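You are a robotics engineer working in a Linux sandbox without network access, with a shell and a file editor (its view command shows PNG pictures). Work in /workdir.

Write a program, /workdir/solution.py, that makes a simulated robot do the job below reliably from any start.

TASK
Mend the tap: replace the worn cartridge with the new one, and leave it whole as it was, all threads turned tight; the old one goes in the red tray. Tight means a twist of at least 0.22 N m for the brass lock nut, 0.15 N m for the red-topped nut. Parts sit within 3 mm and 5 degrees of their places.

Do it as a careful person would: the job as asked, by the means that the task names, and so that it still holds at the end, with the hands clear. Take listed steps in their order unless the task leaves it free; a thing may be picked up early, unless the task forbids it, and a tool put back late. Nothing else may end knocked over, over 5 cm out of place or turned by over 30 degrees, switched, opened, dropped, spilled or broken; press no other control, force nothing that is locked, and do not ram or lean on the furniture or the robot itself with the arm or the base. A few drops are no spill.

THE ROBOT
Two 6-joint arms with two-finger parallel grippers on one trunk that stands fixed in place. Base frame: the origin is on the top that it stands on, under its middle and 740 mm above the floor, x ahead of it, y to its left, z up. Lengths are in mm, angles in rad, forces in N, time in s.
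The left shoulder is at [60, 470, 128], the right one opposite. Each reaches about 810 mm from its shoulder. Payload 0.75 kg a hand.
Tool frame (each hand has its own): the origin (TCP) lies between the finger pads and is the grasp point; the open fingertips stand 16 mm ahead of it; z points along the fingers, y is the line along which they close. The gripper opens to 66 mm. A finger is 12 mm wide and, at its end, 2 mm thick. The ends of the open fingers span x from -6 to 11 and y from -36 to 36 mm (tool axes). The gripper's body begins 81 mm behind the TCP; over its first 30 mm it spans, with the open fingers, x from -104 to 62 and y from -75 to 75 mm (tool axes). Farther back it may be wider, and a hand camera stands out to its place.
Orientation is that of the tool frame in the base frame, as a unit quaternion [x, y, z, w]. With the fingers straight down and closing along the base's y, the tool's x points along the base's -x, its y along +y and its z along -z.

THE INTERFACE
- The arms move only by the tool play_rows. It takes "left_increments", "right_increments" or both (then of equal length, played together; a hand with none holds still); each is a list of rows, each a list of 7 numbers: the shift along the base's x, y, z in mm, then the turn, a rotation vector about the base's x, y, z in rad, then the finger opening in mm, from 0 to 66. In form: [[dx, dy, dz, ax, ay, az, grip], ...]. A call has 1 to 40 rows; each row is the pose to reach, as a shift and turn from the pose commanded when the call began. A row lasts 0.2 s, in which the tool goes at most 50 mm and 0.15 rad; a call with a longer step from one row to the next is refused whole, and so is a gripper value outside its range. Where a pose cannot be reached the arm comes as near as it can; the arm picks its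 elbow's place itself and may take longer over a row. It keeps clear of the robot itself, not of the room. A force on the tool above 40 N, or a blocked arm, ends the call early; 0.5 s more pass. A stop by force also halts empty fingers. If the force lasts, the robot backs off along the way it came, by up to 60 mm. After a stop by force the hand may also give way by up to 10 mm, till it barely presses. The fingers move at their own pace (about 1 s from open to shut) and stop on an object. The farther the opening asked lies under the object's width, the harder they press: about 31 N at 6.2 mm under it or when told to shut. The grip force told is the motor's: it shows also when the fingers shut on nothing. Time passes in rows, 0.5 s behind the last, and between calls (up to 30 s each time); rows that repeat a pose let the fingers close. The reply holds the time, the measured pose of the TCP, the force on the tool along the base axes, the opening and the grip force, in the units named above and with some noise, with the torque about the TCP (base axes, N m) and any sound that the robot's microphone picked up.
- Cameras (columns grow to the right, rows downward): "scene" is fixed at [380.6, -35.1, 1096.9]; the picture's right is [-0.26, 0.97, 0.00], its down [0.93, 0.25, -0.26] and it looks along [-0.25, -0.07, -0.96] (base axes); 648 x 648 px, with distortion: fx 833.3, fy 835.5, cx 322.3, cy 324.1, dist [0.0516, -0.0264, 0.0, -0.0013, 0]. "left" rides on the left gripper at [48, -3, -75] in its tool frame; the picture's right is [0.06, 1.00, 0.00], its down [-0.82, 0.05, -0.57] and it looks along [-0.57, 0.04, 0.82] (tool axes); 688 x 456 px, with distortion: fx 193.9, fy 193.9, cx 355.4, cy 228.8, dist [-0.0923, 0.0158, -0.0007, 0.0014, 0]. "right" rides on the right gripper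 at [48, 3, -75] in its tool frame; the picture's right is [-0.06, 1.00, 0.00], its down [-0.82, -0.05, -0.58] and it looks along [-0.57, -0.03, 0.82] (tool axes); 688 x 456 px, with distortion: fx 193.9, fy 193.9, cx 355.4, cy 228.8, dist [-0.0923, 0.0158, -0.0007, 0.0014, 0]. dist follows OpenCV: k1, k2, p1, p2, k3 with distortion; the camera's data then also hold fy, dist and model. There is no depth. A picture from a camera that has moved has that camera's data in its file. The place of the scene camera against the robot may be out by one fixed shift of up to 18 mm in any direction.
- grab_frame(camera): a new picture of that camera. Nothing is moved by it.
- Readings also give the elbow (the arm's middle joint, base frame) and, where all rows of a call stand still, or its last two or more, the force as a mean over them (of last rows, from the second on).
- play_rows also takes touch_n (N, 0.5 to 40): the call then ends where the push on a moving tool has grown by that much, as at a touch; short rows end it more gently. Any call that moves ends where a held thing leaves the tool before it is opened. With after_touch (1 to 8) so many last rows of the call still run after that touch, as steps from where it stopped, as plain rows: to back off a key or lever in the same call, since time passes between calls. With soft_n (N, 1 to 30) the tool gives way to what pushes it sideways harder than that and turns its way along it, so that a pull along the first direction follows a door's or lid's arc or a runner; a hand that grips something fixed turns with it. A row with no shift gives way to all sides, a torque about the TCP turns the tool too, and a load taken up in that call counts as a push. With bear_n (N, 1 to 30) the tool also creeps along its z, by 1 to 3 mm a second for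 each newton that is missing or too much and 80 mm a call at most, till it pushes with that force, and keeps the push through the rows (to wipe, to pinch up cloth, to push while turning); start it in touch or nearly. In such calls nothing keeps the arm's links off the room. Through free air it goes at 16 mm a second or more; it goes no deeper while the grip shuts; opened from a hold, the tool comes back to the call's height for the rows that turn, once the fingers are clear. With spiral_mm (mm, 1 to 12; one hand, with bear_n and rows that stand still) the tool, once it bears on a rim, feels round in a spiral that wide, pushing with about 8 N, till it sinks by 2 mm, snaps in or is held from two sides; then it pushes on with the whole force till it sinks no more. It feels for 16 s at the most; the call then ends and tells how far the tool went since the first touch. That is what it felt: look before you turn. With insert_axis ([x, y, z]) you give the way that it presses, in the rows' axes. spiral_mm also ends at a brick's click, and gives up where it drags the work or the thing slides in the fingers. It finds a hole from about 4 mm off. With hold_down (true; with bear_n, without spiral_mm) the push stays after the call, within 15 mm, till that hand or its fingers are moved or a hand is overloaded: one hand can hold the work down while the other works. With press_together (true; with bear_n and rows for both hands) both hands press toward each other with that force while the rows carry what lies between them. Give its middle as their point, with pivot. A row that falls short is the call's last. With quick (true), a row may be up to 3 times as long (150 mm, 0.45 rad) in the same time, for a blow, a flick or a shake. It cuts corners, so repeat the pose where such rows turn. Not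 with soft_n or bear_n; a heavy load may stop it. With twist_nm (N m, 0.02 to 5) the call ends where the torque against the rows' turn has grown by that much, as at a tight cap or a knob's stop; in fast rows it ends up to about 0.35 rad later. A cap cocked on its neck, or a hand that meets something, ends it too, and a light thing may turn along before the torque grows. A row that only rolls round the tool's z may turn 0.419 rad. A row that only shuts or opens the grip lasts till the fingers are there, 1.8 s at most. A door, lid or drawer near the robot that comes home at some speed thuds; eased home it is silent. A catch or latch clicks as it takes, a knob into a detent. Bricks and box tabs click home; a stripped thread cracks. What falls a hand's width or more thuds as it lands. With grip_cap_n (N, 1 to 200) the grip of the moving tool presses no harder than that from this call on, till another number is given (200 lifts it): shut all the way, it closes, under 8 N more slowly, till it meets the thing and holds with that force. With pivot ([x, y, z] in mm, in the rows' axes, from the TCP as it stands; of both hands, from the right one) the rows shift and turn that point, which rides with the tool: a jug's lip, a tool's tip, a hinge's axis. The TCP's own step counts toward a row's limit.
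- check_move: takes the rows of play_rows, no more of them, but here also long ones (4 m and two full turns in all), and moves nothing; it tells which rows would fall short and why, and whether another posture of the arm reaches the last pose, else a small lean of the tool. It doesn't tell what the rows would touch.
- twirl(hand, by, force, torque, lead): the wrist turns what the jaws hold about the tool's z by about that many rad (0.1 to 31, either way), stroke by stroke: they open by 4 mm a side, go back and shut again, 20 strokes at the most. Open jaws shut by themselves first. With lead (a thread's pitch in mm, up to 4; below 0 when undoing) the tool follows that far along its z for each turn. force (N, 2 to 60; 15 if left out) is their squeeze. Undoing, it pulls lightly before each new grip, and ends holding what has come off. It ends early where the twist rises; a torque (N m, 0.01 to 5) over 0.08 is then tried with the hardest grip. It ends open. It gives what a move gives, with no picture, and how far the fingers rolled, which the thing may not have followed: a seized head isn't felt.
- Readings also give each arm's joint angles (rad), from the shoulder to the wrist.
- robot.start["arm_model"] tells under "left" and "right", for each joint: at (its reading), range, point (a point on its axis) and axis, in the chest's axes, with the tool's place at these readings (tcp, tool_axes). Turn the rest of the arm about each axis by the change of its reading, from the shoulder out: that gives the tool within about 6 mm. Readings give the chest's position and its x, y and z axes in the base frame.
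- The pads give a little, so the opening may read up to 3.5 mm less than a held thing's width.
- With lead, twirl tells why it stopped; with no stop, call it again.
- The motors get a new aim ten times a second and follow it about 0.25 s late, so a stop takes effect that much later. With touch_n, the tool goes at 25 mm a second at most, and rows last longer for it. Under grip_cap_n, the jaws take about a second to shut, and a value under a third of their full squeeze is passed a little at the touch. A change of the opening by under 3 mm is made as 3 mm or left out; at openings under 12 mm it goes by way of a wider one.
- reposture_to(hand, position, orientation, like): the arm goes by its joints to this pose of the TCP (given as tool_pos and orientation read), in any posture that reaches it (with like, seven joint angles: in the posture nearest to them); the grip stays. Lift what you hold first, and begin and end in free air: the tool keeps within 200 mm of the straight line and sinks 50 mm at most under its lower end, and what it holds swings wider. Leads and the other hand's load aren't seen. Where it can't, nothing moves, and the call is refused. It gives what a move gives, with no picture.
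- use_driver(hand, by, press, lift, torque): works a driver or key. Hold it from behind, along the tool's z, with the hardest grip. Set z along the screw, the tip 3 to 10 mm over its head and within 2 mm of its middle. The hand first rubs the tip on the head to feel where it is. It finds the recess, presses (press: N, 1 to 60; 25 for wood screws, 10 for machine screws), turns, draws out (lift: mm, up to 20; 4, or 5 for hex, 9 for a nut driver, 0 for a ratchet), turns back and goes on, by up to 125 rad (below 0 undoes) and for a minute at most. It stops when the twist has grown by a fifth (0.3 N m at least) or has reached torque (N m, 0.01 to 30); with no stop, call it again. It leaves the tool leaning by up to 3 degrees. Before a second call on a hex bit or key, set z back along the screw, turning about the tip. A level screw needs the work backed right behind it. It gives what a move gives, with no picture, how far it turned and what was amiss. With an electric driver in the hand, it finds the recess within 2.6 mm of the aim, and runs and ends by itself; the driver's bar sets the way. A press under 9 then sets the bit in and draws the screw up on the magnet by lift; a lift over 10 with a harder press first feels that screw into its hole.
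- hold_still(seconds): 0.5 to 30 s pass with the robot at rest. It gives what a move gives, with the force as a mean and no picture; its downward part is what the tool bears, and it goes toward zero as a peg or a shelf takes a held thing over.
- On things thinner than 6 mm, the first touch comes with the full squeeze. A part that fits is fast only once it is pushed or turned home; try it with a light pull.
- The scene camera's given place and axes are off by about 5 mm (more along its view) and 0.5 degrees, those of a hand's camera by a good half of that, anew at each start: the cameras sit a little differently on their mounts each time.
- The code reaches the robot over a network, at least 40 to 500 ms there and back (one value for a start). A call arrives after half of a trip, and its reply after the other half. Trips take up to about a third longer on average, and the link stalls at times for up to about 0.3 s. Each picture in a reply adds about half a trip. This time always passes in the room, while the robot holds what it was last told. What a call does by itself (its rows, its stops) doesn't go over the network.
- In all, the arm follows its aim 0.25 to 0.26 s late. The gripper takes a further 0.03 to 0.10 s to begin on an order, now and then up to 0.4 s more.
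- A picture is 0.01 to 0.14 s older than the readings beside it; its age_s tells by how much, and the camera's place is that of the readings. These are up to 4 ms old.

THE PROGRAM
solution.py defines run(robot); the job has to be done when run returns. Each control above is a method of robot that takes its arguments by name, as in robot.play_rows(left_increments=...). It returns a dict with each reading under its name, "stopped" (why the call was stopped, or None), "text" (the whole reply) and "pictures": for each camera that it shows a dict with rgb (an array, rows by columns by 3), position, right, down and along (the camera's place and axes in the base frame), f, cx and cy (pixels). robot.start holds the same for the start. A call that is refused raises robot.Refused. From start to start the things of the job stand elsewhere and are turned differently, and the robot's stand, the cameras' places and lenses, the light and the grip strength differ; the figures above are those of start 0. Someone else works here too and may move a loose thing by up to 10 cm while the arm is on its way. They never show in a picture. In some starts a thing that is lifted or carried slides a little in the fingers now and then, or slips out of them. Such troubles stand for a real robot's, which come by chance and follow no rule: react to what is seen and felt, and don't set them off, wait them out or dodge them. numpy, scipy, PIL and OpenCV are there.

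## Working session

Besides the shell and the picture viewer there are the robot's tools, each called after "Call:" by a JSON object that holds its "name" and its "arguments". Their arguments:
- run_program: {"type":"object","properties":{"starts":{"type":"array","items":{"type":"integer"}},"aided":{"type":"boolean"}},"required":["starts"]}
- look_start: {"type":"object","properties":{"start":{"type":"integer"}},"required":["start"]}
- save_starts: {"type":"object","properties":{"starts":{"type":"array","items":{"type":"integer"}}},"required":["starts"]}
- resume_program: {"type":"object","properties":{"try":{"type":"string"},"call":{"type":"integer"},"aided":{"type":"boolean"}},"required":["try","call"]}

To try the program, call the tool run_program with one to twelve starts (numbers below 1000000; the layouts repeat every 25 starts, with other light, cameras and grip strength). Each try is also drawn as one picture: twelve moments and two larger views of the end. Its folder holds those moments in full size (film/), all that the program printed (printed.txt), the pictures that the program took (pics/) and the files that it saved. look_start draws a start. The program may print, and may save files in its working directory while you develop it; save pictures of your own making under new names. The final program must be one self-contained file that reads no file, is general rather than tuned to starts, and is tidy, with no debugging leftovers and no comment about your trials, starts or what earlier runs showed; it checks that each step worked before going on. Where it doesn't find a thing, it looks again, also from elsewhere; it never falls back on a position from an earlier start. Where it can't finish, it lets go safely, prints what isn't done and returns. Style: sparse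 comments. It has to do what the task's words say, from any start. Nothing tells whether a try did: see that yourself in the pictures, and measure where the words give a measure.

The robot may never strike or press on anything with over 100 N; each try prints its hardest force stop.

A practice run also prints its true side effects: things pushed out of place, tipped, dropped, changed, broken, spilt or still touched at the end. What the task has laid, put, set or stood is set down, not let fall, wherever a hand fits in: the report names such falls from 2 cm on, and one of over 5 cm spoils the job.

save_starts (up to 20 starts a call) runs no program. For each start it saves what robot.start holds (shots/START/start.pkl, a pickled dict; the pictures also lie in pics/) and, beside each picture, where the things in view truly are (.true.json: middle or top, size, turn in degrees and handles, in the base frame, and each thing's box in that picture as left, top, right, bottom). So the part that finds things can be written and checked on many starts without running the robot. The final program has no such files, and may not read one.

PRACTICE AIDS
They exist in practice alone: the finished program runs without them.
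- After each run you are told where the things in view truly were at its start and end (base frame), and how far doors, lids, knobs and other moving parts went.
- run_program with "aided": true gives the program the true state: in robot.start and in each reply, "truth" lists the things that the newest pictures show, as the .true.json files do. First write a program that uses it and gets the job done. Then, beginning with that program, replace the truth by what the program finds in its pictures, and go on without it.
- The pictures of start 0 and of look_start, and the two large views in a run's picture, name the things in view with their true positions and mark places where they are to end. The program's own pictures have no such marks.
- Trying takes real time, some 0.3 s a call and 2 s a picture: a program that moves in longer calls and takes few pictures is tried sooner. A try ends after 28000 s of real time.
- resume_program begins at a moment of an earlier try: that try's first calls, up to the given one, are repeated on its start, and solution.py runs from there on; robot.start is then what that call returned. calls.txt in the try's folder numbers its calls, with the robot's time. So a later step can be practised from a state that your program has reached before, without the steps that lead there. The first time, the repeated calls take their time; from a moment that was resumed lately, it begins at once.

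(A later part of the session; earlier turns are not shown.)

```bash
cd /workdir; cat dev/p7_job.py dev/z_run.py
```

```text
class Job(Bench):
    """The handling of the parts. A held part's pose is kept in the frame of the hand at yaw 0."""

    def grip(self, arm, part, tilt=0.0):
        arm.fingers(0)
        part.lean, part.swing = tilt, part.turn - arm.yaw()
        if not part.rest.widths[0] < arm.opening < part.rest.widths[1]:
            raise Mishap('the fingers did not close on the %s' % part.name)
        arm.holds, arm.gap, part.missed = part, arm.opening, []
        foot, R = part.rest.pose(rz(-arm.yaw()) @ (part.at - arm.place()) * [1, 0, 1], part.swing)
        part.held = ry(-tilt) @ foot, ry(-tilt) @ R

    def see_in_hand(self, arm, view, part):
        """Measures how the part sits between the fingers; False if it isn't seen there."""
        pose, (e, E) = view.pose, arm.eye()
        view.pose = down(0) @ e, down(0) @ E
        spread, best = [3, 1, 2, 2e-3, 2e-3, 0.05 if part.period else 1e-3], 0.45
        foot, R = part.held
        for shift in [(0, 0, 0)] + [(x, 0, z) for z in (-5, 0, -10) for x in (0, 5, -5)]:
            p, Q, share = fit_shape(view, part.shape, foot + shift, R, spread, (6, 4, 2.5, 1.5))
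            if share > best:
                best, part.held = share, (p, Q)
            if best > 0.6:
                break
        view.pose = pose
        return best > 0.45

    def holding_at(self, part, spot, yaw):
        """The tool's place that has the held part resting on spot."""
        (foot, R), turned = part.held, rz(yaw) @ ry(part.lean)
        return spot - np.r_[turned[:2] @ (foot + part.rest.along * R[:, 2]), (part.body() @ turned[2]).min()]

    def grip_yaws(self, part):
        """The yaws at which the fingers close across a lying part or on its ends, or between the handle's knobs; None for any."""
        if part.rest.period == 2 * np.pi:
            return part.turn + np.pi / 2 * np.arange(-6, 7, 1 if part in (self.red, self.dome, self.lock) else 2)
        return part.turn + part.period * (np.arange(-6, 6) + 0.5) if part.period else None

    def turns_over(self, part, yaw, tilt):
        return tilt == part.rest.stroke[0] and (part.rest.tilt == np.pi or part.rest.tilt > 0 and abs(wrap(yaw - part.turn)) < 0.1)

    def merit(self, arm, part, yaw, tilt):
        """A grip counts by its clearance, by turning the part over, and by being unlike those that failed."""
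        R = down(yaw, tilt)
        alike = sum((R[:, 1] @ Q[:, 1] * (R[:, 2] @ Q[:, 2])) ** 6 for Q in part.missed)
        return (min(self.leeway(arm, part, part.at, yaw, tilt), 9) + 8 * self.turns_over(part, yaw, tilt)
                - abs(yaw - arm.ahead()) - 2 * abs(tilt) - 7 * alike)

    def grasp(self, arm, part):
        """The place, yaw and tilt of the hand for taking a part from the table.

        The hand leans to turn a toppled part over, or where it has no room to come straight down.
        """
        part.turn = wrap(part.turn)
        options, p = self.grip_yaws(part), part.at + part.hang * UP
        plain = part.rest is part.upright and not part.missed
        gap = self.yaws(arm, p, part.opening, options, part)[1].max() if plain else -np.inf
        if gap < 0:
            options = arm.ahead() + np.arange(-11, 12) / 4 if options is None else options
            score, yaw, tilt = max((self.merit(arm, part, yaw, tilt), yaw, tilt)
                                   for yaw in options for tilt in np.arange(-2, 3) * part.rest.stroke[0] / 2)
            if score > max(gap, -40):
                return part.at + part.rest.height * UP - down(yaw, tilt) @ PIVOT, yaw, tilt
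            if not plain:
                raise Trouble('the hand cannot get at the %s' % part.name)
        wish = arm.ahead() + (part.turn - part.home_turn if part in (self.handle, self.dome) else 0)
        return p, self.best_yaw(arm, p, part.opening, wish, self.grip_yaws(part), part), 0.0

    def pick(self, arm, part):
        """Takes a part from the table; False if a close look shows that it lies otherwise than thought."""
        p, yaw, tilt = expected = self.grasp(arm, part)
        missed, part.missed = part.missed, part.missed + [down(yaw, tilt)]
        if tilt:
            high, back = self.way_in(arm, p, yaw, tilt)
            self.travel(arm, high, yaw, part.opening)
            arm.move(high, down(yaw, tilt))
            arm.move(back, down(yaw, tilt), 120)
        else:
            self.travel(arm, np.r_[p[:2], 122], yaw, part.opening)
        view, part.missed = [arm.look()], missed
        if not (self.see(view, part, part.at, 20) or self.see(view, part, part.at, 150)):
            raise Mishap('the %s is not where it was' % part.name)
        p, yaw, tilt = self.grasp(arm, part) if arm.ceiling(part.at) > 130 else (part.at, 0, np.inf)
        if np.linalg.norm((p - expected[0])[:2]) > 12 or tilt != expected[2] or tilt and abs(yaw - expected[1]) > 0.35:
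            if expected[2]:
                self.rise(arm)
            return False
        part.missed.append(down(yaw, tilt))
        arm.move(np.r_[p[:2], max(part.at[2] + part.rest.top + 24, p[2] + 16)], down(yaw, tilt), tol=1.2)
        if not arm.lower(p, down(yaw, tilt), 7 if part.rest.tilt else 18):
            if not part.rest.tilt or arm.place()[2] - p[2] > 5 + part.rest.height / 2:
                raise Mishap('the fingers met something over the %s' % part.name)
            arm.slack()
        self.grip(arm, part, tilt)
        if self.turns_over(part, yaw, tilt):
            part.lean, part.swing = part.rest.stroke[1], 0.0
            part.rest = part.toppled[0] if part.rest.tilt == np.pi else part.upright
        if not part.ready():
            self.rise(arm)
        return True

    def take_off(self, arm, part):
        """Takes a part off the tap and lifts it clear."""
        z = part.at[2] + part.hang
        self.travel(arm, min(z + 25, 192) * UP, self.best_yaw(arm, z * UP, part.opening), part.opening)
        if not self.see_on_tap(arm.look(), part, part.at[2]):
            raise Mishap('the %s was not seen on the tap' % part.name)
        untouched = part.held is None
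        if untouched:
            part.axis = np.r_[np.clip(part.at[:2], -2.5, 2.5), 0]
        part.at = part.axis + (z - part.hang) * UP
        yaw = self.best_yaw(arm, z * UP, part.opening, options=self.grip_yaws(part))
        arm.move(part.axis + arm.place()[2] * UP, down(yaw), tol=1.2)
        if not arm.lower(part.axis + z * UP, down(yaw), 9):
            raise Mishap('the fingers met something over the %s' % part.name)
        self.grip(arm, part)
        if part.thread and untouched or not self.comes_loose(arm, part):
            if not part.thread:
                raise Mishap('the %s did not come loose' % part.name)
            self.unscrew(arm, part)
        arm.move(part.axis + (part.clear + part.hang + 12) * UP, down(arm.yaw()), 60, free=False)
        part.on_tap, part.at = False, None

    def comes_loose(self, arm, part):
        start, R = arm.tool()
        for rise in (8,) if part.thread else (8, 16):
            arm.play(arm.line(start + rise * UP, R, 25))
            risen = arm.place()[2] - start[2]
            if risen > rise - 3.5 or risen > rise / 2 and arm.force[2] > -8:
                return True
        return False

    def regrip(self, arm, part, yaw):
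        """Lets go of a nut on its thread and takes it again at another yaw."""
        arm.release(part.opening - 2)
        arm.roll(yaw - arm.yaw(), free=True)
        arm.settle(part.axis + (part.seat + part.hang + 0.5) * UP, down(yaw), 1.3)
        self.grip(arm, part)

    def unscrew(self, arm, part):
        low, high = self.arc(arm, arm.place(), part.opening)
        turned = 0.0
        for _ in range(80):
            before = arm.yaw()
            arm.roll(max(high - before, 0.05))
            turned += arm.yaw() - before
            if turned > part.thread.run + 2:
                hang = arm.place()[2] - part.seat - part.thread.rise
                if self.comes_loose(arm, part):
                    part.held = -hang * UP, np.eye(3)
                    return
            if turned > 2.5 * part.thread.run:
                break
            self.regrip(arm, part, low)
        raise Trouble('the %s does not come off its thread' % part.name)

    def screw_on(self, arm, part):
        """Runs a nut down in long strokes, then draws it tight in short steps.

        The twist is the wrist's torque less that of free running. A hand that strays has begun to slip round the nut.
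        """
        thread = part.thread
        low, high = self.arc(arm, arm.place(), part.opening)
        turned, idle, twists, strayed = 0.0, [0.15], [0.0, 0.0], False
        arm.bear(arm.q, 4)
        for _ in range(150):
            if strayed or arm.yaw() - low < 0.1:
                self.regrip(arm, part, high)
                arm.bear(arm.q, 3)
            before = arm.yaw()
            if turned < thread.run - 1.2 and twists[-1] < 0.12:
                arm.roll(-min(before - low, thread.run - 1 - turned), twist_nm=0.25)
            else:
                step = np.clip((thread.aim + 0.04 - twists[-1]) / thread.stiffness, 0.04, 0.2)
                arm.send([arm.aim + np.r_[0, 0, 0, 0, 0, SIDE[arm.hand] * step]], rest=1)
            turned += before - arm.yaw()
            twists.append(arm.torque[2] - np.median(idle))
            if twists[-1] < 0.08:
                idle.append(arm.torque[2])
            strayed = np.linalg.norm((arm.place() - part.axis)[:2]) > 3.2
            second, first = sorted(twists)[-2:]
            tight = (first + second) / 2 > thread.tight + 0.04
            if second >= thread.aim or tight and strayed or turned > 1.6 * thread.run or sum(np.array(twists) > thread.tight) > 8:
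                break
        arm.release(part.opening)
        log('   tight', part.name, 'turned %.2f idle %.2f' % (turned, np.median(idle)), np.round(twists[-9:], 2))
        if not tight or turned < 0.7 * thread.run:
            raise Mishap('the %s did not run down and come tight' % part.name)

    def press_home(self, arm, part):
        """Pushes the dome down with the fingertips until it snaps in."""
        top = part.seat + part.shape.height + 19
        arm.move(part.axis + (top + 7) * UP, speed=60)
        arm.fingers(31)
        p, R = part.axis + (top + 7) * UP, down(arm.yaw())
        arm.settle(p, R, 1.0)
        arm.lower(p - 16 * UP, R, 4, False)
        q, snapped = arm.q, False
        for force in (14, 19, 23, 27, 31):
            arm.bear(q, force)
            snapped = 'snap' in arm.reply['text'] or 'click' in arm.reply['text']
            if snapped or arm.reply['stopped']:
                break
        arm.slack()
        return snapped

    def put_on(self, arm, part):
        """Brings the held part down into its place on the tap."""
        rest = part.seat + (part.thread.rise if part.thread else 0)
        wish = part.home_turn - heading(part.held[1]) if part in (self.handle, self.dome) else arm.ahead()
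        options = wish + part.period * np.arange(-4, 5) if part.period else None
        yaw = self.best_yaw(arm, (part.seat + part.hang) * UP, part.opening, wish, options)
        clear = max(part.entry + 24, part.clear + 12)
        self.travel(arm, self.holding_at(part, part.axis + clear * UP, yaw), yaw)
        for offset in ((0, 0), (0, 0), (2, 0), (-2, 0), (0, 2), (0, -2), (3, 3), (-3, -3), (3, -3), (-3, 3)):
            if not self.see_in_hand(arm, arm.look(), part):
                raise Mishap('the %s does not sit well in the fingers' % part.name)
            if part.period:
                yaw += wrap(part.home_turn - heading(part.held[1]) - yaw, part.period)
            p, R = self.holding_at(part, part.axis + np.r_[offset, 0], yaw), down(yaw)
            arm.settle(np.r_[p[:2], arm.place()[2]], R, 2)
            stages = [(part.entry + 20, 14, True), (part.entry + 2, 4.5, True),
                      (max(part.entry - 7, rest + 3), 4.5, False), (rest + 3, 10, False), (rest - 6, 4, False)]
            all(arm.lower(p + z * UP, R, step, steer) for z, step, steer in stages)
            if arm.place()[2] - p[2] < rest + 3:
                part.on_tap, part.at = True, part.seat * UP
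                return
            arm.move(np.r_[p[:2], max(p[2] + part.entry, arm.place()[2]) + 14], R, 40)
        raise Trouble('the %s does not go into its place' % part.name)

    def set_down(self, arm, part, spot, yaw):
        """Lowers the held part from just over a spot until it rests, lets go and checks it."""
        p, R = self.holding_at(part, spot, yaw), down(yaw, part.lean)
        if arm.lower(np.r_[p[:2], min(p[2] - 14, 10)], R, 4):
            raise Mishap('the %s met no support' % part.name)
        if arm.place()[2] - p[2] > 13:
            self.bare[np.linalg.norm(self.cells - spot, axis=2) < 40] = False
            raise Mishap('the %s came down on something' % part.name)
        arm.slack()
        part.at = self.grounded(spot + arm.place() - p)
        part.turn = yaw + (heading(part.held[1]) if part.ready() else part.swing)
        arm.release(part.opening)
        if part.lean:
            self.rise(arm)
        else:
            arm.move(np.r_[arm.place()[:2], 122], R, 120)
        if not self.see([arm.look()], part, part.at, 20):
            raise Mishap('the %s is not where it was set down' % part.name)

    def set_aside(self, arm, part, arms):
        """Stands the held part on a patch of table that the hand's last picture shows to be bare."""
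        for _ in range(5):
            spot = self.free_spot(part, arms)
            yaw = self.landing(arm, part, spot)[1]
            patch = np.linalg.norm(self.cells - spot, axis=2) < 29
            if arm.view.shows('table', self.cells[patch]).mean() < 0.93:
                self.see_in_hand(arm, self.look_from(arm, spot + rz(yaw) @ [35, 0, 175], yaw), part)
            if arm.view.shows('table', self.cells[patch]).mean() >= 0.93:
                self.approach(arm, self.holding_at(part, spot + 16 * UP, yaw), yaw, part.lean)
                return self.set_down(arm, part, spot, yaw)
            self.bare[patch] = False
            if part is not self.new and not self.new.on_tap:
                self.see([arm.view], self.new, spot, 200)
        raise Trouble('no room on the table for the %s' % part.name)

    def fetch(self, part, arms):
        """Has one of these arms take the part and returns it; else brings the part within their reach."""
        if part.at is None:
            self.search(lambda views: self.see(views, part), part.name)
        order = sorted(self.arms, key=lambda arm: (arm not in arms, arm is not self.main))
        able = [arm for arm in order if arm.ceiling(part.at) > (195 if part.on_tap else 140)]
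        if not able:
            raise Trouble('the %s is out of reach' % part.name)
        arm = able[0]
        if part.on_tap:
            self.take_off(arm, part)
        elif not self.pick(arm, part):
            return None
        if arm in arms and part.ready():
            return arm
        self.set_aside(arm, part, [arm, arms[0]] if part.ready() else [arm])
        return None

    def strip(self, part):
        if part.on_tap or part.rest is not part.upright:
            arm = self.fetch(part, [self.main])
            if arm:
                self.set_aside(arm, part, [arm])
        return part.rest is part.upright

    def gate(self, arm, part):
        """A place beside the tray, and a yaw, from which the held part can go in just over the rim."""
        end, columns = self.tray + (40 + part.hanging()) * UP, self.columns(arm)
        wish, best = self.best_yaw(arm, self.tray + part.hang * UP, part.opening), (np.inf,)
        for out in ring(1, 0, 16)[1]:
            start = end + 120 * out
            facing = wrap(np.arctan2(-out[1], -out[0]) - wish)
            yaw = wish + np.clip(facing - np.clip(facing, -1.2, 1.2), -0.8, 0.8)
            gap = min(clearance(p, yaw, part.width, columns, part) for p in np.linspace(start, end, 7))
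            cost = np.linalg.norm(start - arm.place()) + 30 * max(13 - gap, 0) + 150 * max(abs(facing) - 1.2, 0)
            if cost < best[0] and arm.ceiling(start) > 150 and arm.can_take(start, down(yaw)):
                best = cost, start, yaw, wish
        return best[1:] or (end, wish, wish)

    def in_tray(self, part):
        return part.at is not None and np.linalg.norm((part.at - self.tray)[:2]) < 58

    def scrap(self, part):
        if self.in_tray(part):
            return True
        if not any(arm.ceiling(self.tray) > 130 for arm in self.arms):
            raise Trouble('the tray is out of reach')
        arm = self.fetch(part, [arm for arm in self.arms if arm.ceiling(self.tray) > 130])
        if not arm:
            return False
        for _ in range(3):
            expected = self.tray
            gate, facing, yaw = self.gate(arm, part)
            self.travel(arm, np.r_[gate[:2], min(150, arm.ceiling(gate))], facing)
            self.see_in_hand(arm, arm.look(), part)
            if not self.see_tray([arm.view]):
                self.search(self.see_tray, 'red tray')
            if arm.ceiling(self.tray) < 100:
                self.set_aside(arm, part, self.arms)
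                return False
            if np.linalg.norm(self.tray - expected) < 25:
                break
        self.travel(arm, gate, facing)
        arm.move(self.holding_at(part, self.tray + 40 * UP, yaw), down(yaw), 120)
        arm.move(self.holding_at(part, self.tray + 16 * UP, yaw), down(yaw), 120)
        self.set_down(arm, part, self.tray, yaw)
        if not arm.view.shows('red', ring(30, 0, 24)[0] + part.at).mean() > 0.4:
            self.search(self.see_tray, 'red tray')
        return self.in_tray(part)

    def fit(self, part):
        arms = [arm for arm in self.arms if arm is self.main or part is self.new and arm.ceiling(np.zeros(3)) > 195]
        arm = self.fetch(part, arms)
        if not arm:
            return False
        self.put_on(arm, part)
        if part.thread:
            self.screw_on(arm, part)
        else:
            arm.release(part.opening)
        snapped = part is self.dome and any(self.press_home(arm, part) for _ in range(2))
        arm.move(np.r_[arm.place()[:2], 192], speed=100)
        felt = snapped or part.thread or part is self.new
        if not self.see_on_tap(arm.look(), part, part.seat + 4) or part.at[2] > part.seat + (5 if felt else 2.4):
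            raise Mishap('the %s does not sit in its place' % part.name)
        return True

    def save_caught(self, arm, part):
        """Sets down a cartridge that the fingers have caught again by its neck or stem."""
        arm.slack()
        arm.fingers(0)
        if arm.opening < 4:
            return False
        arm.holds, arm.gap = part, arm.opening
        part.held = -np.interp(arm.opening, [7, 13, 21, 30], [100, 62, 50, 43]) * UP, np.eye(3)
        part.on_tap, part.at, part.rest, part.lean = False, None, part.upright, 0.0
        self.rise(arm)
        self.set_aside(arm, part, [arm])
        return True

    def save_cocked(self, arm, part):
        """Lifts a cocked cartridge out of the tap's mouth and stands it on the table."""
        p = np.r_[part.at[:2], part.seat + part.hang]
        yaw = self.best_yaw(arm, p, part.opening, options=self.grip_yaws(part))
        arm.move(p + 75 * UP, down(yaw), grip=part.opening, tol=1.2)
        if not arm.lower(p, down(yaw), 12):
            raise Mishap('the fingers met something over the %s' % part.name)
        self.grip(arm, part)
        part.lean, part.rest, part.at = -part.rest.tilt * np.cos(part.swing), part.upright, None
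        self.rise(arm)
        self.set_aside(arm, part, [arm])

    def recover(self, part, why):
        """Lets go after a mishap and finds the part again."""
        arm, cartridge = self.busy, part in (self.worn, self.new)
        if isinstance(why, Slipped) and cartridge and self.save_caught(arm, part):
            return
        if arm.holds and not part.on_tap:
            self.rise(arm)
            arm.look()
            return self.set_aside(arm, part, [arm])
        arm.release(part.opening)
        self.rise(arm)
        near = arm.place() * [1, 1, 0]
        part.on_tap, part.at, part.rest = False, None, part.upright
        views = [self.look_from(arm, 195 * UP, arm.ahead(), 66)] if arm.ceiling(0 * UP) > 195 else []
        if views and self.see_on_tap(views[0], part, part.seat + 8):
            return
        if views and cartridge and self.see_cocked(views[0], part):
            return self.save_cocked(arm, part)
        if not self.see(views + [self.look_from(arm, near + 200 * UP, arm.ahead(), 66)], part):
            self.search(lambda views: self.see(views, part), part.name)

    def carry_out(self, step, part):
        mishap = None
        for _ in range(16):
            try:
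                if mishap:
                    self.recover(part, mishap)
                    mishap = None
                if step(part):
                    return
            except Mishap as why:
                print(why)
                mishap = why
        raise Trouble('the %s could not be handled' % part.name)

    def steps(self):
        cover = [self.red, self.handle, self.dome, self.lock]
        return ([(self.strip, part) for part in cover] + [(self.scrap, self.worn)]
                + [(self.fit, part) for part in [self.new] + cover[::-1]])

    def stand_down(self):
        """Leaves the hand that worked last empty and clear of the tap."""
        arm = self.busy
        try:
            if arm and arm.holds and not arm.holds.on_tap:
                self.rise(arm)
                self.set_aside(arm, arm.holds, [arm])
            elif arm:
                arm.release(66)
                self.rise(arm)
            if arm:
                self.park(arm)
        except (Trouble, self.robot.Refused) as why:
            print('The hand could not be put away: %s' % why)


def run(robot):
    job = Job(robot)
    todo = job.steps()
    try:
        job.survey()
        while todo:
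            job.carry_out(*todo[0])
            del todo[0]
    except (Trouble, robot.Refused) as why:
        print('Stopped: %s' % why)
        print('Not done: ' + ', '.join('%s the %s' % (step.__name__, part.name) for step, part in todo))
    job.stand_down()
```

```bash
cd /workdir; cat dev/p1_kin.py dev/p2_cam.py dev/p3_edges.py dev/p3b_shapes.py dev/p3c_search.py
```

```text
def rz(a):
    c, s = np.cos(a), np.sin(a)
    return np.array([[c, -s, 0], [s, c, 0], [0, 0, 1.0]])


def ry(a):
    c, s = np.cos(a), np.sin(a)
    return np.array([[c, 0, s], [0, 1.0, 0], [-s, 0, c]])


def rotm(w):
    return Rot.from_rotvec(w).as_matrix()


def rotv(R):
    return Rot.from_matrix(R).as_rotvec()


def down(yaw, tilt=0.0):
    return rz(yaw) @ ry(np.pi + tilt)


def heading(R):
    return np.arctan2(-R[0, 1], R[1, 1])


def wrap(a, period=2 * np.pi):
    return (a + period / 2) % period - period / 2


def shoulder(hand):
    return np.array([60.0, -470.0 * SIDE[hand], 128.0])


def chain(hand, q):
    s = SIDE[hand]
    R1 = rz(s * q[0])
    R3 = R1 @ ry(q[1] + q[2])
    R4 = R3 @ rz(s * q[3])
    R5 = R4 @ ry(q[4])
    S = shoulder(hand)
    E = S + R1 @ ry(q[1]) @ [59.55, 0, 300.0]
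    W = E + 300.0 * R3[:, 2]
    axes = np.array([s * UP, R1[:, 1], R1[:, 1], s * R3[:, 2], R4[:, 1], s * R5[:, 2]])
    return W + TOOL_LENGTH * R5[:, 2], R5 @ rz(s * q[5]), axes, np.array([S, S, E, W, W, W])


def fk(hand, q):
    return chain(hand, q)[:2]


def jacobian(hand, q):
    p, _, axes, points = chain(hand, q)
    return np.vstack([np.cross(axes, p - points).T, axes.T])


def ik(hand, p, R, roll=None):
    """Elbow-up joint angles for a tool pose, or None; the wrist roll is the one nearest to `roll`."""
    s = SIDE[hand]
    w = p - TOOL_LENGTH * R[:, 2] - shoulder(hand)
    upper, fore, d = np.hypot(59.55, 300.0), 300.0, np.linalg.norm(w)
    if not 60 < d < upper + fore:
        return None
    waist = np.arctan2(w[1], w[0])
    line = np.arctan2(np.hypot(w[0], w[1]), w[2])
    q1 = line - np.arccos((upper ** 2 + d * d - fore ** 2) / (2 * upper * d)) - np.arctan2(59.55, 300.0)
    q12 = line + np.arccos((fore ** 2 + d * d - upper ** 2) / (2 * fore * d))
    roll = s * (waist - heading(R)) if roll is None else roll
    M = (rz(waist) @ ry(q12)).T @ R
    a, c = np.arctan2(M[1, 2], M[0, 2]), np.arctan2(M[2, 1], -M[2, 0])
    return np.array([s * waist, q1, q12 - q1, s * a, np.arccos(np.clip(M[2, 2], -1, 1)), roll + wrap(s * c - roll)])


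class View:
    """One picture with its lens and the camera pose that goes with it."""

    def __init__(self, pic):
        self.develop(np.asarray(pic['rgb']).astype(np.float32))
        u, _, vt = np.linalg.svd(np.array([pic['right'], pic['down'], pic['along']], float).T)
        self.pose = np.array(pic['position'], float), u @ vt
        self.f = np.array([pic['f'], pic.get('fy', pic['f'])], float)
        self.c = np.array([pic['cx'], pic['cy']], float)
        self.dist = np.array(pic.get('dist', np.zeros(5)), float)

    def develop(self, rgb):
        """Takes out the camera's brightness and colour cast, with the blue table top as the reference."""
        some = rgb[::4, ::4].reshape(-1, 3)
        some = some[(abs(blueness(some) - 0.17) < 0.11) & (some[:, 1] > 80)]
        self.rgb = rgb * (TABLE / np.median(some, 0)).astype(np.float32) if len(some) > 200 else rgb
        self.tint = cv2.GaussianBlur(self.rgb @ np.float32([[0.2, 0.9, 0], [0.2, -0.9, 1], [0.2, 0, -1]]), (0, 0), 0.5)
        slope = (cv2.Sobel(self.tint, -1, 1, 0) + 1j * cv2.Sobel(self.tint, -1, 0, 1)) / 8
        self.grain = ndi.gaussian_filter((slope ** 2).sum(2) / ((abs(slope) ** 2).sum(2) + 25), 0.8)
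        r, g, b = np.moveaxis(cv2.GaussianBlur(self.rgb, (0, 0), 0.7) + 1, -1, 0)
        red = (r > 1.75 * g) & (r > 1.6 * b) & (r > 50)
        table = (abs(np.log(r / g) + 0.16) < 0.09) & (abs(np.log(b / g) - 0.15) < 0.08) & (g > 55)
        white = (abs(np.log(r / b)) < 0.17) & (g > 140)
        self.colours = {
            'red': red,
            'brass': (b < 0.8 * g) & (r > 0.95 * g) & (r > 40) & ~red,
            'blue': (r < 0.55 * b) & (g < 0.72 * b) & (b > 55),
            'white': white,
            'table': table,
            'thing': ~table & (g > 75),
            'other': ~table,
            'pale': table | white,
            'ground': table | white | red}

    def project(self, P, pose=None):
        p, R = pose or self.pose
        X = (np.asarray(P, float) - p) @ R
        n = np.clip(X[..., :2] / np.maximum(X[..., 2:], 1e-3), -3, 3)
        x, y = n[..., 0], n[..., 1]
        k1, k2, p1, p2, k3 = self.dist
        r2 = np.minimum(x * x + y * y, 1.5 * ((self.c / self.f) ** 2).sum())
        g = 1 + r2 * (k1 + r2 * (k2 + r2 * k3))
        bent = [x * g + 2 * p1 * x * y + p2 * (r2 + 2 * x * x), y * g + p1 * (r2 + 2 * y * y) + 2 * p2 * x * y]
        return np.stack(bent, -1) * self.f + self.c

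    def inside(self, uv, margin=0):
        rows, cols = self.rgb.shape[:2]
        return (uv[..., 0] >= margin) & (uv[..., 0] < cols - margin) & (uv[..., 1] >= margin) & (uv[..., 1] < rows - margin)

    def sample(self, uv, img=None):
        img = self.rgb if img is None else img
        if img.ndim == 3:
            return np.stack([self.sample(uv, img[..., k]) for k in range(3)], -1)
        return ndi.map_coordinates(img, [uv[..., 1], uv[..., 0]], order=1, mode='nearest')

    def shows(self, colour, P):
        """Which of these points look that colour."""
        uv = np.rint(self.project(P)).astype(int)
        inside = self.inside(uv)
        return inside & self.colours[colour][uv[..., 1] * inside, uv[..., 0] * inside]


def ring(radius, z, n=32):
    a = np.arange(n) * 2 * np.pi / n
    out = np.c_[np.cos(a), np.sin(a), 0 * a]
    return out * radius + z * UP, out


def plate_outline():
    ends = [([s * PLATE[0], y, PLATE[2]], [s, 0, 0]) for s in (-1, 1) for y in np.arange(-58, 59, 4.0) if abs(y) > 13]
    sides = [([x, s * PLATE[1], PLATE[2]], [0, s, 0]) for s in (-1, 1) for x in np.arange(-44, 45, 3.0) if abs(x) > 16]
    return tuple(np.array(part, float) for part in zip(*(ends + sides)))


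def finger_outline(opening):
    """Points and directions of the fingertips' silhouette in the tool frame, and the finger of each."""
    tip, heel = np.array([9.34, opening / 2 - 0.03, 16.56]), np.array([-2.51, opening / 2 + 1.02, 19.49])
    back, face = np.array([0.169, 0.546, -1]), np.array([-0.168, 0, -1])
    one = [(tip + back * t, -back) for t in np.arange(4, 17, 2.0)]
    one += [(tip + (heel - tip) * t, heel - tip) for t in (0.3, 0.45, 0.6, 0.75)]
    one += [(heel + face * t, face) for t in np.arange(4, 25, 2.5)]
    P, T = (np.array(part) for part in zip(*one))
    return np.vstack([P, P * [1, -1, 1]]), np.vstack([T, T * [1, -1, 1]]), np.repeat([1, -1], len(P))


def normals(view, pose, P, out):
    """Pixels of points on a level outline, and the outline's outward normals in the picture."""
    uv = view.project(P, pose)
    t = view.project(P + 0.2 * np.cross(UP, out), pose) - uv
    n = np.c_[t[:, 1], -t[:, 0]]
    n /= np.linalg.norm(n, axis=1)[:, None] + 1e-9
    return uv, n * np.sign((n * (view.project(P + 0.2 * out, pose) - uv)).sum(1))[:, None]


def blueness(c):
    return (c[..., 2] - c[..., 0]) / (c[..., 2] + c[..., 0] + 1)


def plate_step(c, inner, outer):
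    ok = (blueness(outer) > blueness(inner) + 0.07) & (abs(blueness(inner)) < 0.14) & (inner[..., 0] > outer[..., 0] + 20)
    return c[..., 0], ok & (outer[..., 2] > 0.35 * inner[..., 2])


def red_step(c, inner, outer):
    return c[..., 0] - c[..., 1], (inner[..., 0] > 1.8 * inner[..., 1]) & (outer[..., 0] < 1.6 * outer[..., 1] + 20)


def finger_step(c, inner, outer):
    return -c.mean(-1), (outer.min(-1) > inner.max(-1) + 20) & (np.ptp(inner, axis=-1) < 25)


def find_edges(view, uv, n, reach, step, least=6.0):
    """Strongest fall of step's signal along each normal: which were found, and their pixels."""
    s = np.arange(-reach - 3, reach + 3.01, 0.25)
    c = view.sample(uv[:, None] + n[:, None] * s[:, None])
    signal, ok = step(c, np.roll(c, 10, 1), np.roll(c, -10, 1))
    g = -4 * ndi.gaussian_filter1d(signal, 3, axis=1, order=1)
    peak = ok & (g >= np.roll(g, 1, 1)) & (g > np.roll(g, -1, 1)) & (abs(s) <= reach) & (g > least)
    k, r = np.clip(np.argmax(np.where(peak, g, -1), 1), 1, len(s) - 2), np.arange(len(uv))
    shift = s[k] + 0.125 * (g[r, k - 1] - g[r, k + 1]) / np.minimum(g[r, k - 1] - 2 * g[r, k] + g[r, k + 1], -1e-6)
    return peak[r, k] & view.inside(uv, 6), uv + n * np.clip(shift, -reach - 1, reach + 1)[:, None]


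def best_shift(view, uv, n, reach, signal):
    """The whole-pixel shift that puts an outline on the clearest fall of signal."""
    g = np.arange(-reach, reach + 1)
    shifts = np.stack(np.meshgrid(g, g), -1).reshape(-1, 1, 2)
    fall = view.sample(uv + shifts - 2 * n, signal) - view.sample(uv + shifts + 2 * n, signal)
    return shifts[np.clip(fall, -40, 40).sum(1).argmax(), 0]


def lathe(profile, creases=(), n=48):
    """Edge elements of a turned solid: point, direction, the normals either side, and whether it always shows."""
    profile = np.array(profile, float)
    a = np.arange(n) * 2 * np.pi / n

    def spin(r, z, lag=0.0):
        return np.c_[r * np.cos(a + lag), r * np.sin(a + lag), z + 0 * a]

    runs = np.diff(profile, axis=0)
    faces = runs[:, ::-1] * [1, -1] / np.linalg.norm(runs, axis=1)[:, None]
    rows = []
    for k, (run, face) in enumerate(zip(runs, faces)):
        if k:
            thin = max(1, round(14 / profile[k, 0]))
            rows.append(np.c_[spin(*profile[k]), spin(1, 0, np.pi / 2), spin(*faces[k - 1]), spin(*face), [k in creases] * n][::thin])
        count = int(np.linalg.norm(run) / 2.2) if face[0] > 0.1 else 0
        for t in (np.arange(count) + 0.5) / max(count, 1):
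            rows.append(np.c_[spin(*(profile[k] + t * run)), spin(*run), spin(*face, -np.pi / n), spin(*face, np.pi / n), 0 * a])
    return np.vstack(rows)


class Shape:
    """A turned part in its own frame: origin in the middle of its foot, z along its axis."""

    def __init__(self, profile, creases=(), knob=None):
        self.profile = np.array(profile, float)
        self.height = self.profile[:, 1].max()
        self.elements = lathe(profile, creases)
        self.solid = ndi.binary_erosion(cv2.fillPoly(np.zeros((400, 160), np.uint8), [np.rint(4 * self.profile + 4).astype(np.int32)], 1))
        for k in range(4 if knob else 0):
            turn = rz(k * np.pi / 2) @ ry(np.pi / 2)
            e = lathe(knob[1], n=24)
            e[:, :12] = (e[:, :12].reshape(-1, 4, 3) @ turn.T).reshape(-1, 12)
            e[:, 2] += knob[0]
            self.elements = np.vstack([self.elements, e])

    def shows(self, P, eye):
        """Which points the part itself does not hide."""
        ray = (eye - P) / np.linalg.norm(eye - P, axis=1)[:, None]
        X = P[:, None] + ray[:, None] * np.arange(1.0, 60, 1.5)[:, None]
        cell = np.rint(4 * np.array([X[..., 2], np.hypot(X[..., 0], X[..., 1]) + 0.15]) + 4).astype(int)
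        return ~self.solid[cell[0].clip(0, 399), cell[1].clip(0, 159)].any(1)

    def outline(self, eye):
        """Points and directions of the edges seen from eye."""
        e = self.elements
        a, b = (((eye - e[:, :3]) * e[:, k:k + 3]).sum(1) > 0 for k in (6, 9))
        e = e[(a != b) | (a & (e[:, 12] > 0))]
        e = e[self.shows(e[:, :3], eye)]
        return e[:, :3], e[:, 3:6]


def colour_edges(view, uv, n, reach):
    """The clearest change of colour along each normal: which were found, and their pixels."""
    s = np.arange(-reach - 1, reach + 1.01, 0.25)
    c = view.sample(uv[:, None] + n[:, None] * s[:, None], view.tint)
    g = np.linalg.norm(np.gradient(c, 0.25, axis=1), axis=2)
    g = ndi.gaussian_filter1d(g, 2, axis=1, mode='nearest')
    peak = (g >= np.roll(g, 1, 1)) & (g > np.roll(g, -1, 1)) & (abs(s) <= reach) & (g > 3.5)
    k = np.clip(np.where(peak, g / (1 + (s / reach) ** 2), -1).argmax(1), 1, len(s) - 2)
    r = np.arange(len(uv))
    shift = s[k] + 0.125 * (g[r, k - 1] - g[r, k + 1]) / np.minimum(g[r, k - 1] - 2 * g[r, k] + g[r, k + 1], -1e-6)
    return peak[r, k] & view.inside(uv, 4), uv + n * np.clip(shift, -reach, reach)[:, None]


def traced(view, shape, p, R):
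    """A posed shape's visible edges: points in its own frame, their pixels and normals."""
    P, T = shape.outline((view.pose[0] - p) @ R)
    uv = view.project(P @ R.T + p)
    t = view.project((P + 0.02 * T) @ R.T + p) - uv
    return P, uv, t[:, ::-1] * [1, -1] / (np.linalg.norm(t, axis=1)[:, None] + 1e-9)


def align(view, shape, p, R, shifts):
    """How well the best of these shifts lays a posed shape's outline on the picture's edges, and that shift."""
    _, uv, n = traced(view, shape, p, R)
    middle = p + R[:, 2] * shape.height / 2
    uv = np.rint(uv[::2] + (view.project(middle + shifts) - view.project(middle))[:, None]).astype(int)
    inside = view.inside(uv)
    agree = (view.grain[uv[..., 1] * inside, uv[..., 0] * inside] * (n[::2] @ [1, -1j]) ** 2).real
    scores = (agree * inside).mean(1)
    return scores.max(), shifts[scores.argmax()]


def fit_shape(view, shape, p, R, spread, reaches=(4, 2.5, 1.5)):
    """Refines a pose on the picture's edges; spread is how far its shift and turn may be out.

    Returns the pose and the share of the outline that lies on an edge; knobs count more, as they tell the turn.
    """
    x, spread = np.zeros(6), np.asarray(spread, float)

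    def posed(x):
        return p + x[:3], rotm(x[3:]) @ R

    def gaps(x):
        q, Q = posed(x)
        return ((view.project(P @ Q.T + q) - uv) * n).sum(1)

    for reach in reaches:
        P, uv, n = traced(view, shape, *posed(x))
        found, uv = colour_edges(view, uv, n, reach)
        J = np.array([(gaps(x + d) - gaps(x)) * 100 for d in np.diag(spread) / 100]).T
        for _ in range(6):
            e = gaps(x)
            w = found / (1 + (e / (0.25 * reach)) ** 2)
            x -= spread * np.linalg.solve((J.T * w) @ J + np.eye(6), (J.T * w) @ e + x / spread)
    on_knob = np.hypot(P[:, 0], P[:, 1]) > shape.profile[:, 0].max() + 1
    return *posed(x), float(np.average(found & (abs(gaps(x)) < 0.8), weights=1 + 4 * on_knob))


def lattice(middle, half, step):
    """A square of level points round middle."""
    g = np.arange(-half, half + 1e-6, step)
    return np.stack(np.meshgrid(g, g, [0.0], indexing='ij'), -1)[:, :, 0] + middle


def corners(x, y, z):
    return np.array([[a * x, b * y, z] for a in (1, -1) for b in (1, -1)], float)


def likeness(view, marks, places, R):
    """How well the coloured marks of a thing standing at each place agree with the picture, from 0 to 1."""
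    shares = [view.shows(colour, places[:, None] + P @ R.T).mean(1) for colour, P in marks]
    return np.prod(np.array(shares) + 0.01, 0) ** (1 / len(marks))


def turns_in(period, step=0.2):
    count = int(round(period / step)) if period else 1
    return (np.arange(count) - count // 2) * (period or 0) / count


def guesses(view, marks, places, period=None, step=0.2, apart=25.0, most=3, bias=0.0):
    """The likeliest places and turns for a thing with these marks, best first, each with its likeness."""
    places, turns = places.reshape(-1, 3), turns_in(period, step)
    colour, P = marks[0]
    places = places[view.shows(colour, places[:, None] + P[::3]).mean(1) > 0.3]
    scores = np.array([likeness(view, marks, places, rz(turn)) * (1 - bias * abs(turn)) for turn in turns])
    found = []
    while len(found) < most and scores.size and scores.max() > 0.3:
        k, best = np.unravel_index(scores.argmax(), scores.shape)
        near = np.linalg.norm(places - places[best], axis=1) < apart
        weight = np.maximum(scores - 0.93 * scores.max(), 0) * near
        weight /= weight.sum()
        turn = turns[k] + weight.sum(1) @ np.clip(wrap(turns - turns[k], period or 1), -0.3, 0.3)
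        found.append((weight.sum(0) @ places, turn, scores.max()))
        scores[:, near] = 0
    return found


def widest(mask, places):
    """The middle and radius of the largest disc in a mask over a lattice."""
    room = ndi.distance_transform_edt(np.pad(mask, 1))[1:-1, 1:-1] * CELL
    best = np.unravel_index(room.argmax(), room.shape)
    near = np.linalg.norm(places - places[best], axis=2) < 30
    return places[near & (room >= room.max() - 3)].mean(0), room.max()


TAP_MARKS = [
    ('brass', ring(19, 103, 12)[0]),
    ('white', np.vstack([corners(44, 59, 13.5), corners(44, 35, 13.5), corners(22, 59, 13.5)])),
    ('table', np.vstack([corners(59, 58, 4), corners(59, 35, 4), corners(44, 74, 4), corners(25, 74, 4)])),
    ('thing', np.vstack([corners(44, 59, 13.5), [[0, -76, 2], [0, 76, 2]]])),
    ('thing', np.array([[65, 0, 50], [80, 0, 52], [95, 0, 52], [108, 0, 47], [115, 0, 35.0]]))]
RED_MARK = ('red', ring(5, 166, 6)[0])


def spot_tap(view, middle, half, marks=()):
    """The tap's place and turn in the view's frame, or None."""
    found = guesses(view, [*marks, *TAP_MARKS], lattice(middle, half, 4), 2 * np.pi, 0.13, 60, 1, 0.06)
    return found[0][:2] if found and found[0][2] > 0.65 else None
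```

```bash
cd /workdir; cat dev/x_harness.py dev/e20.py dev/e21.py dev/e22.py dev/e23.py; cat tmp/lib.py tmp/ed.py tmp/lg.sh; ls tmp
```

```text
import pickle, os, time, copy, traceback
np.set_printoptions(precision=2, suppress=True, linewidth=200)
VIEWS, STATE = [], dict(label='', log=None)

class Counted:
    def __init__(self, robot, n=0):
        self._r, self.n, self.start, self.Refused = robot, n, robot.start, robot.Refused
    def inject(self, k):
        job, plan = STATE.get('job'), STATE.get('plan', {})
        arm = job and job.busy
        if not arm or not arm.holds or STATE['k'] not in plan or not any(w in callers(9) for w in ('move', 'lower')): return False
        rows = k[arm.hand + '_increments']
        n = plan[STATE['k']]
        if n >= len(rows):
            plan[STATE['k']] -= len(rows); return False
        del plan[STATE['k']]
        rows += [list(rows[-1]) for _ in range(4)]
        for row in rows[n:n + 2]: row[6] = min(66.0, arm.opening + 7)
        del rows[min(n + 4, 40):]
        print('  INJECT', arm.holds.name, callers(5), 'from', arm.place().round(), 'row', n)
        return True
    def __getattr__(self, name):
        f = getattr(self._r, name)
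        def call(*a, **k):
            self.n += 1
            STATE.setdefault('t0', time.time())
            if self.n > 1700 or time.time() - STATE['t0'] > 2600: raise SystemError('budget')
            cut = name == 'play_rows' and self.inject(k)
            r = f(*a, **k)
            if cut: r['stopped'] = 'injected slip'
            if name == 'grab_frame': STATE['truth'] = r.get('truth')
            return r
        return call

def log(*a):
    if STATE['log'] is None: STATE['log'] = open('log.txt', 'w')
    print(*a, file=STATE['log'], flush=True)

def light(view):
    return {k: v for k, v in view.__dict__.items() if k not in ('rgb', 'tint', 'colours', 'grain')}

def callers(most=3):
    import sys
    f, out = sys._getframe(2), []
    while f and len(out) < most:
        if f.f_code.co_name not in ('play', 'wrapped', '<genexpr>', '<lambda>', '<listcomp>'): out.append(f.f_code.co_name)
        f = f.f_back
    return '<'.join(out)

def instrument():
    send, look, fit = Arm.send, Arm.look, fit_shape
    def wrapped(arm, *a, **k):
        try: return send(arm, *a, **k)
        finally:
            p, R = arm.tool(); r, h = arm.reply, arm.hand
            extra = [l for l in r['text'].split('\n') if not l.startswith(('left_', 'right_', 'chest', 't:', 'stopped')) and 'joints allow' not in l]
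            log('#%d t=%.0f %s %-28s p=%s tilt=%s yaw=%.2f open=%.1f gf=%.0f F=%s Mz=%.2f dev=%s %s %s' % (arm.robot.n, r['t'], h[0], callers(), np.round(p, 1), np.round(np.degrees(R[:2, 2]), 1), arm.yaw(), arm.opening,
                r[h + '_grip_force'], np.round(arm.force, 1), arm.torque[2], np.round((arm.aim + sag(arm.q) - arm.q) * 1e3).astype(int), r['stopped'] or '', extra or ''))
            if r['stopped'] or extra: print('  #%d %s %s %s' % (arm.robot.n, callers(), r['stopped'] or '', extra or ''))
    Arm.send = wrapped
    def looked(arm):
        v = look(arm); v.call, v.hand, v.label = arm.robot.n, arm.hand, STATE['label'] + ' ' + callers()
        VIEWS.append(dict(light(v), cal=arm.cal.copy(), truth=STATE.get('truth')))
        pickle.dump(VIEWS, open('views.pkl', 'wb'))
        log('#%d LOOK %s' % (arm.robot.n, v.label), [(t['name'][:9], t['centre'], t['yaw'], t['tilt']) for t in STATE.get('truth') or [] if 'centre' in t] or '')
        return v
    Arm.look = looked
    def fitted(view, shape, p, R, *a):
        out = fit(view, shape, p, R, *a)
        log('     fit', callers(), 'from', np.round(p, 1), 'to', np.round(out[0], 1), np.round(np.degrees(rotv(out[1])), 1), '%.2f' % out[2])
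        return out
    globals()['fit_shape'] = fitted

def save(name, job):
    st = copy.copy(job); st.robot = None; st.arms = []
    for a in job.arms:
        b = copy.copy(a); b.robot = None; b.reply = None; b.sightings = []; st.arms.append(b)
        if job.main is a: st.main = b
        if job.busy is a: st.busy = b
    def plain(o):
        return dict({k: v for k, v in o.__dict__.items() if k not in ('shape', 'marks', 'thread', 'holds', 'robot', 'reply', 'sightings', 'view', 'rest', 'upright', 'toppled')}, **({'rest_k': ([o.upright] + o.toppled).index(o.rest)} if hasattr(o, 'rest') else {}))
    pickle.dump(dict(n=job.robot.n, arms=[plain(a) for a in job.arms], parts=[plain(p) for p in job.parts], tray=job.tray, bare=job.bare,
        main=job.arms.index(job.main), busy=job.arms.index(job.busy) if job.busy else None), open(name + '.pkl', 'wb'))

def load(robot, path):
    d = pickle.load(open(path, 'rb'))
    robot.start.setdefault('arm_model', pickle.load(open('/workdir/shots/0/start.pkl', 'rb'))['arm_model'])
    job = Job(Counted(robot, d['n']))
    for a, s in zip(job.arms, d['arms']): a.__dict__.update(s)
    for p, s in zip(job.parts, d['parts']): p.__dict__.update({k: s[k] for k in ('at', 'turn', 'axis', 'home_turn', 'on_tap', 'held')})
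    for p, s in zip(job.parts, d['parts']): p.rest = ([p.upright] + p.toppled)[s.get('rest_k', 0)]
    job.tray, job.bare, job.main, job.busy = d['tray'], d['bare'], job.arms[d['main']], None if d['busy'] is None else job.arms[d['busy']]
    return job

def drive(robot, resume=None, first=0, last=10, plan=None, skip=False, lost=None):
    instrument(); t0 = time.time()
    job = load(robot, resume) if resume else Job(Counted(robot))
    STATE.update(job=job, plan=plan or {}, k=-1)
    try:
        if lost:
            for a in job.arms: a.read(robot.start); a.aim = a.felt_aim(); a.grip = a.opening
            job.busy = [a for a in job.arms if a.hand == lost[0]][0]; job.robot.n = lost[1]; STATE['label'] = 'lost'
            job.recover(job.steps()[first][1], Mishap('lost'))
        if not resume:
            STATE['label'] = 'survey'; job.survey()
            for a in job.arms: print(a.hand, a.cal[:3], np.degrees(a.cal[3:10]).round(1), a.cal[10:13].round(1), 'n', len(a.sightings), 'rms %.2f' % np.sqrt(np.mean(np.clip(a.misfit(a.cal)[16:], -3, 3) ** 2)))
            print('main', job.main.hand, 'tray', job.main.to_base(job.tray).round(), 'new', None if job.new.at is None else job.main.to_base(job.new.at).round())
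        for k, (step, part) in enumerate(job.steps()):
            if not first <= k < last: continue
            save('s%d' % k, job)
            STATE['label'] = '%s %s' % (step.__name__, part.name); log('====', k, STATE['label']); n = job.robot.n
            STATE['k'] = k
            try: job.carry_out(step, part)
            except Trouble as e:
                if not skip: raise
                print('SKIPPED', STATE['label'], repr(e)); part.at, part.on_tap = None, False
                if job.busy: job.busy.holds = None
                continue
            print('%d %-22s from call %3d  t=%.0f real=%.0f at=%s axis=%s' % (k, STATE['label'], n, job.busy.reply['t'], time.time() - t0, None if part.at is None else part.at.round(1), part.axis[:2].round(1)))
        save('s%d' % last, job); print('end at call', job.robot.n)
        if last == 10: job.stand_down()
    except Exception as e:
        print('FAILED at call', job.robot.n, repr(e)); print(traceback.format_exc()[-900:] if not isinstance(e, Trouble) else '')


def run(robot):
    drive(robot)


def run(robot):
    rng = np.random.default_rng(int(abs(robot.start['right_tool_pos'][0] * 10 + robot.start['left_tool_pos'][1] * 1000)))
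    drive(robot, plan={k: int(rng.integers(4, 28)) for k in range(10) if rng.random() < 0.6}, skip=True)


def run(robot):
    drive(robot, '/workdir/runs/035_start130/s4.pkl', 4, 5, lost=('right', 221))


def run(robot):
    instrument()
    job = load(robot, '/workdir/runs/031_start9/s3.pkl'); job.robot.n = 215
    arm, part = job.arms[0], job.lock
    arm.read(robot.start); arm.aim = arm.felt_aim(); arm.grip = 0
    def show(tag): print(tag, arm.place().round(1), 'yaw %.2f open %.1f' % (arm.yaw(), arm.opening), arm.force.round(1), arm.torque[2], arm.reply['stopped'])
    show('start')
    print('loose', job.comes_loose(arm, part)); show('pulled')
    arm.slack(); show('slack')
    arm.roll(0.5, twist_nm=0.3); show('acw')
    arm.roll(-1.2, twist_nm=0.3); show('cw')
    for k in range(4):
        arm.roll(0.6, twist_nm=0.4); show('acw')
    print('loose', job.comes_loose(arm, part)); show('pulled')
import pickle,sys,json,glob,os
from PIL import Image, ImageDraw
for _f in sorted(glob.glob('/workdir/dev/p[0-9]*.py')): exec(open(_f).read())
np.set_printoptions(precision=2,suppress=True,linewidth=200)
def start(s):
    d=pickle.load(open(f'/workdir/shots/{s}/start.pkl','rb'))
    t={th['name']:th for th in json.load(open(f'/workdir/shots/{s}/pics/000_scene.true.json'))['things']}
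    return d,t
def u8(a): return np.clip(a,0,255).astype(np.uint8)
def ortho(v,c,z,half,res=0.25,pose=None):
    g=np.arange(-half,half,res)
    X,Y=np.meshgrid(g,g,indexing='ij')
    P=np.stack([X+c[0],Y+c[1],0*X+z],-1)
    uv=v.project(P,pose).astype(np.float32)
    return u8(cv2.remap(v.rgb,uv[...,0],uv[...,1],cv2.INTER_CUBIC))
def tile(ims,cols,out,labels=None):
    ims=[Image.fromarray(u8(np.ascontiguousarray(i))) if isinstance(i,np.ndarray) else i for i in ims]
    w=max(i.width for i in ims);h=max(i.height for i in ims)
    M=Image.new('RGB',(w*cols,h*((len(ims)+cols-1)//cols)))
    for i,im in enumerate(ims):
        M.paste(im,((i%cols)*w,(i//cols)*h))
        if labels: ImageDraw.Draw(M).text(((i%cols)*w+3,(i//cols)*h+3),str(labels[i]),fill=(255,0,255),font_size=16)
    M.save(out)
def zoom(v,box,sc,pts=(),lines=()):
    x0,y0,x1,y1=[int(b) for b in box]
    im=Image.fromarray(u8(v.rgb if hasattr(v,'rgb') else v)).crop((x0,y0,x1,y1)).resize((int((x1-x0)*sc),int((y1-y0)*sc)),Image.BICUBIC)
    d=ImageDraw.Draw(im)
    for uv,col in pts:
        for u,w in np.reshape(uv,(-1,2)):
            x,y=(u-x0+.5)*sc,(w-y0+.5)*sc
            d.ellipse((x-1.2,y-1.2,x+1.2,y+1.2),fill=col)
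    for uv,col in lines:
        d.line([((u-x0+.5)*sc,(w-y0+.5)*sc) for u,w in uv],fill=col)
    return im
def side(v,c,z0,z1,half,res=0.2,pose=None,grid=10):
    p=(pose or v.pose)[0]
    n=np.array([c[0]-p[0],c[1]-p[1],0.]);n/=np.linalg.norm(n);t=np.array([n[1],-n[0],0])
    Z,A=np.meshgrid(np.arange(z1,z0,-res),np.arange(-half,half,res),indexing='ij')
    P=np.array([c[0],c[1],0.])+A[...,None]*t+Z[...,None]*UP
    uv=v.project(P,pose).astype(np.float32)
    im=Image.fromarray(u8(cv2.remap(v.rgb,uv[...,0],uv[...,1],cv2.INTER_CUBIC))); dr=ImageDraw.Draw(im)
    for z in range(int(np.ceil(z0/grid))*grid,z1+1,grid):
        dr.text((0,(z1-z)/res-5),str(z),fill=(255,0,0))
        for a in range(-half//grid*grid,half+1,grid):
            x,y=(a+half)/res,(z1-z)/res
            dr.rectangle((x-1,y-1,x,y),fill=(255,0,0) if a else (0,255,0))
    return im
class Fake:
    Refused=Exception
    def __init__(s,start): s.start=start
def replay_view(arm,pic,reply):
    arm.read(reply); arm.robot.grab_frame=lambda camera:{'pictures':{camera:pic}}
    return arm.look()
exec(open('/workdir/dev/x_harness.py').read())
def views(run): return [mkview(d) for d in pickle.load(open(f'/workdir/runs/{run}/views.pkl','rb'))]
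def getjob(run,k=0):
    d=pickle.load(open('/workdir/shots/0/start.pkl','rb'))
    return load(Fake(d),f'/workdir/runs/{run}/s{k}.pkl')
def views(run,sel=None):
    out=[]
    D=pickle.load(open(f'/workdir/runs/{run}/views.pkl','rb'))
    F=[f for f in sorted(glob.glob(f'/workdir/runs/{run}/pics/*.png'),key=lambda f:int(os.path.basename(f).split('_')[0])) if 'scene' not in f and not os.path.basename(f).startswith('000')]
    F=F[len(F)-len(D):] if len(F)>=len(D) else F
    for d,f in zip(D,F):
        if sel and not sel(d): continue
        d['rgb']=np.array(Image.open(f).convert('RGB')); d['file']=f
        v=View.__new__(View); v.__dict__.update(d); v.develop(v.rgb.astype(np.float32)); out.append(v)
    return out
def mk(d):
    v=View.__new__(View); v.__dict__.update(d); v.develop(np.array(Image.open(d['file']).convert('RGB')).astype(np.float32)); return v
def sub(path, old, new):
    s=open(path).read(); assert s.count(old)==1,(path,old,s.count(old)); open(path,'w').write(s.replace(old,new))
def block(path, a, b, new):
    s=open(path).read(); i=s.index(a); j=s.index(b,i) if b else len(s); open(path,'w').write(s[:i]+new+s[j:])
B,J,A,P,H='dev/p6_bench.py','dev/p7_job.py','dev/p4_arm.py','dev/p5_parts.py','dev/x_harness.py'
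#!/bin/bash
# lg.sh run from to [fit]
f=/workdir/runs/$1/log.txt
awk -v a=$2 -v b=$3 '/^#/{n=substr($1,2)+0} n>=a && n<=b' $f | { if [ -z "$4" ]; then grep -v "^     fit"; else cat; fi; } | sed -e 's/ t=[0-9]* / /' -e 's/  */ /g' | cut -c1-${W:-200}
a.png
a1.py
a2.py
a3.py
a4.py
a5.py
a6.py
a7.py
an1.py
an10.py
an2.py
an3.py
an4.py
an5.py
an6.py
an7.py
an8.py
an9.py
b.png
b1.py
b2.py
b3.py
b4.py
b5.py
b6.py
b7.py
b8.py
b9.py
ba1.py
c1.py
c2.py
c3.py
c4.py
c5.py
col.py
d1.py
d2.py
d3.py
d4.py
d5.py
d6.py
drops.py
e1.py
e2.py
ed.py
ed1.py
f_005_start0.png
f_005_start19.png
f_005_start3.png
fit1.pkl
fit1.py
h1.py
lay.py
lg.sh
lib.py
ls.py
m0.png
m1.py
m12.png
m18.png
m2.py
m6.png
mkset.py
mkset2.py
mont.py
multi.py
r1.py
r2.py
r3.pkl
r3.py
r4.py
r5.py
r6.py
set.pkl
set2.pkl
sh.py
show.py
tile.py
v1.py
v2.py
z.png
z.py
```

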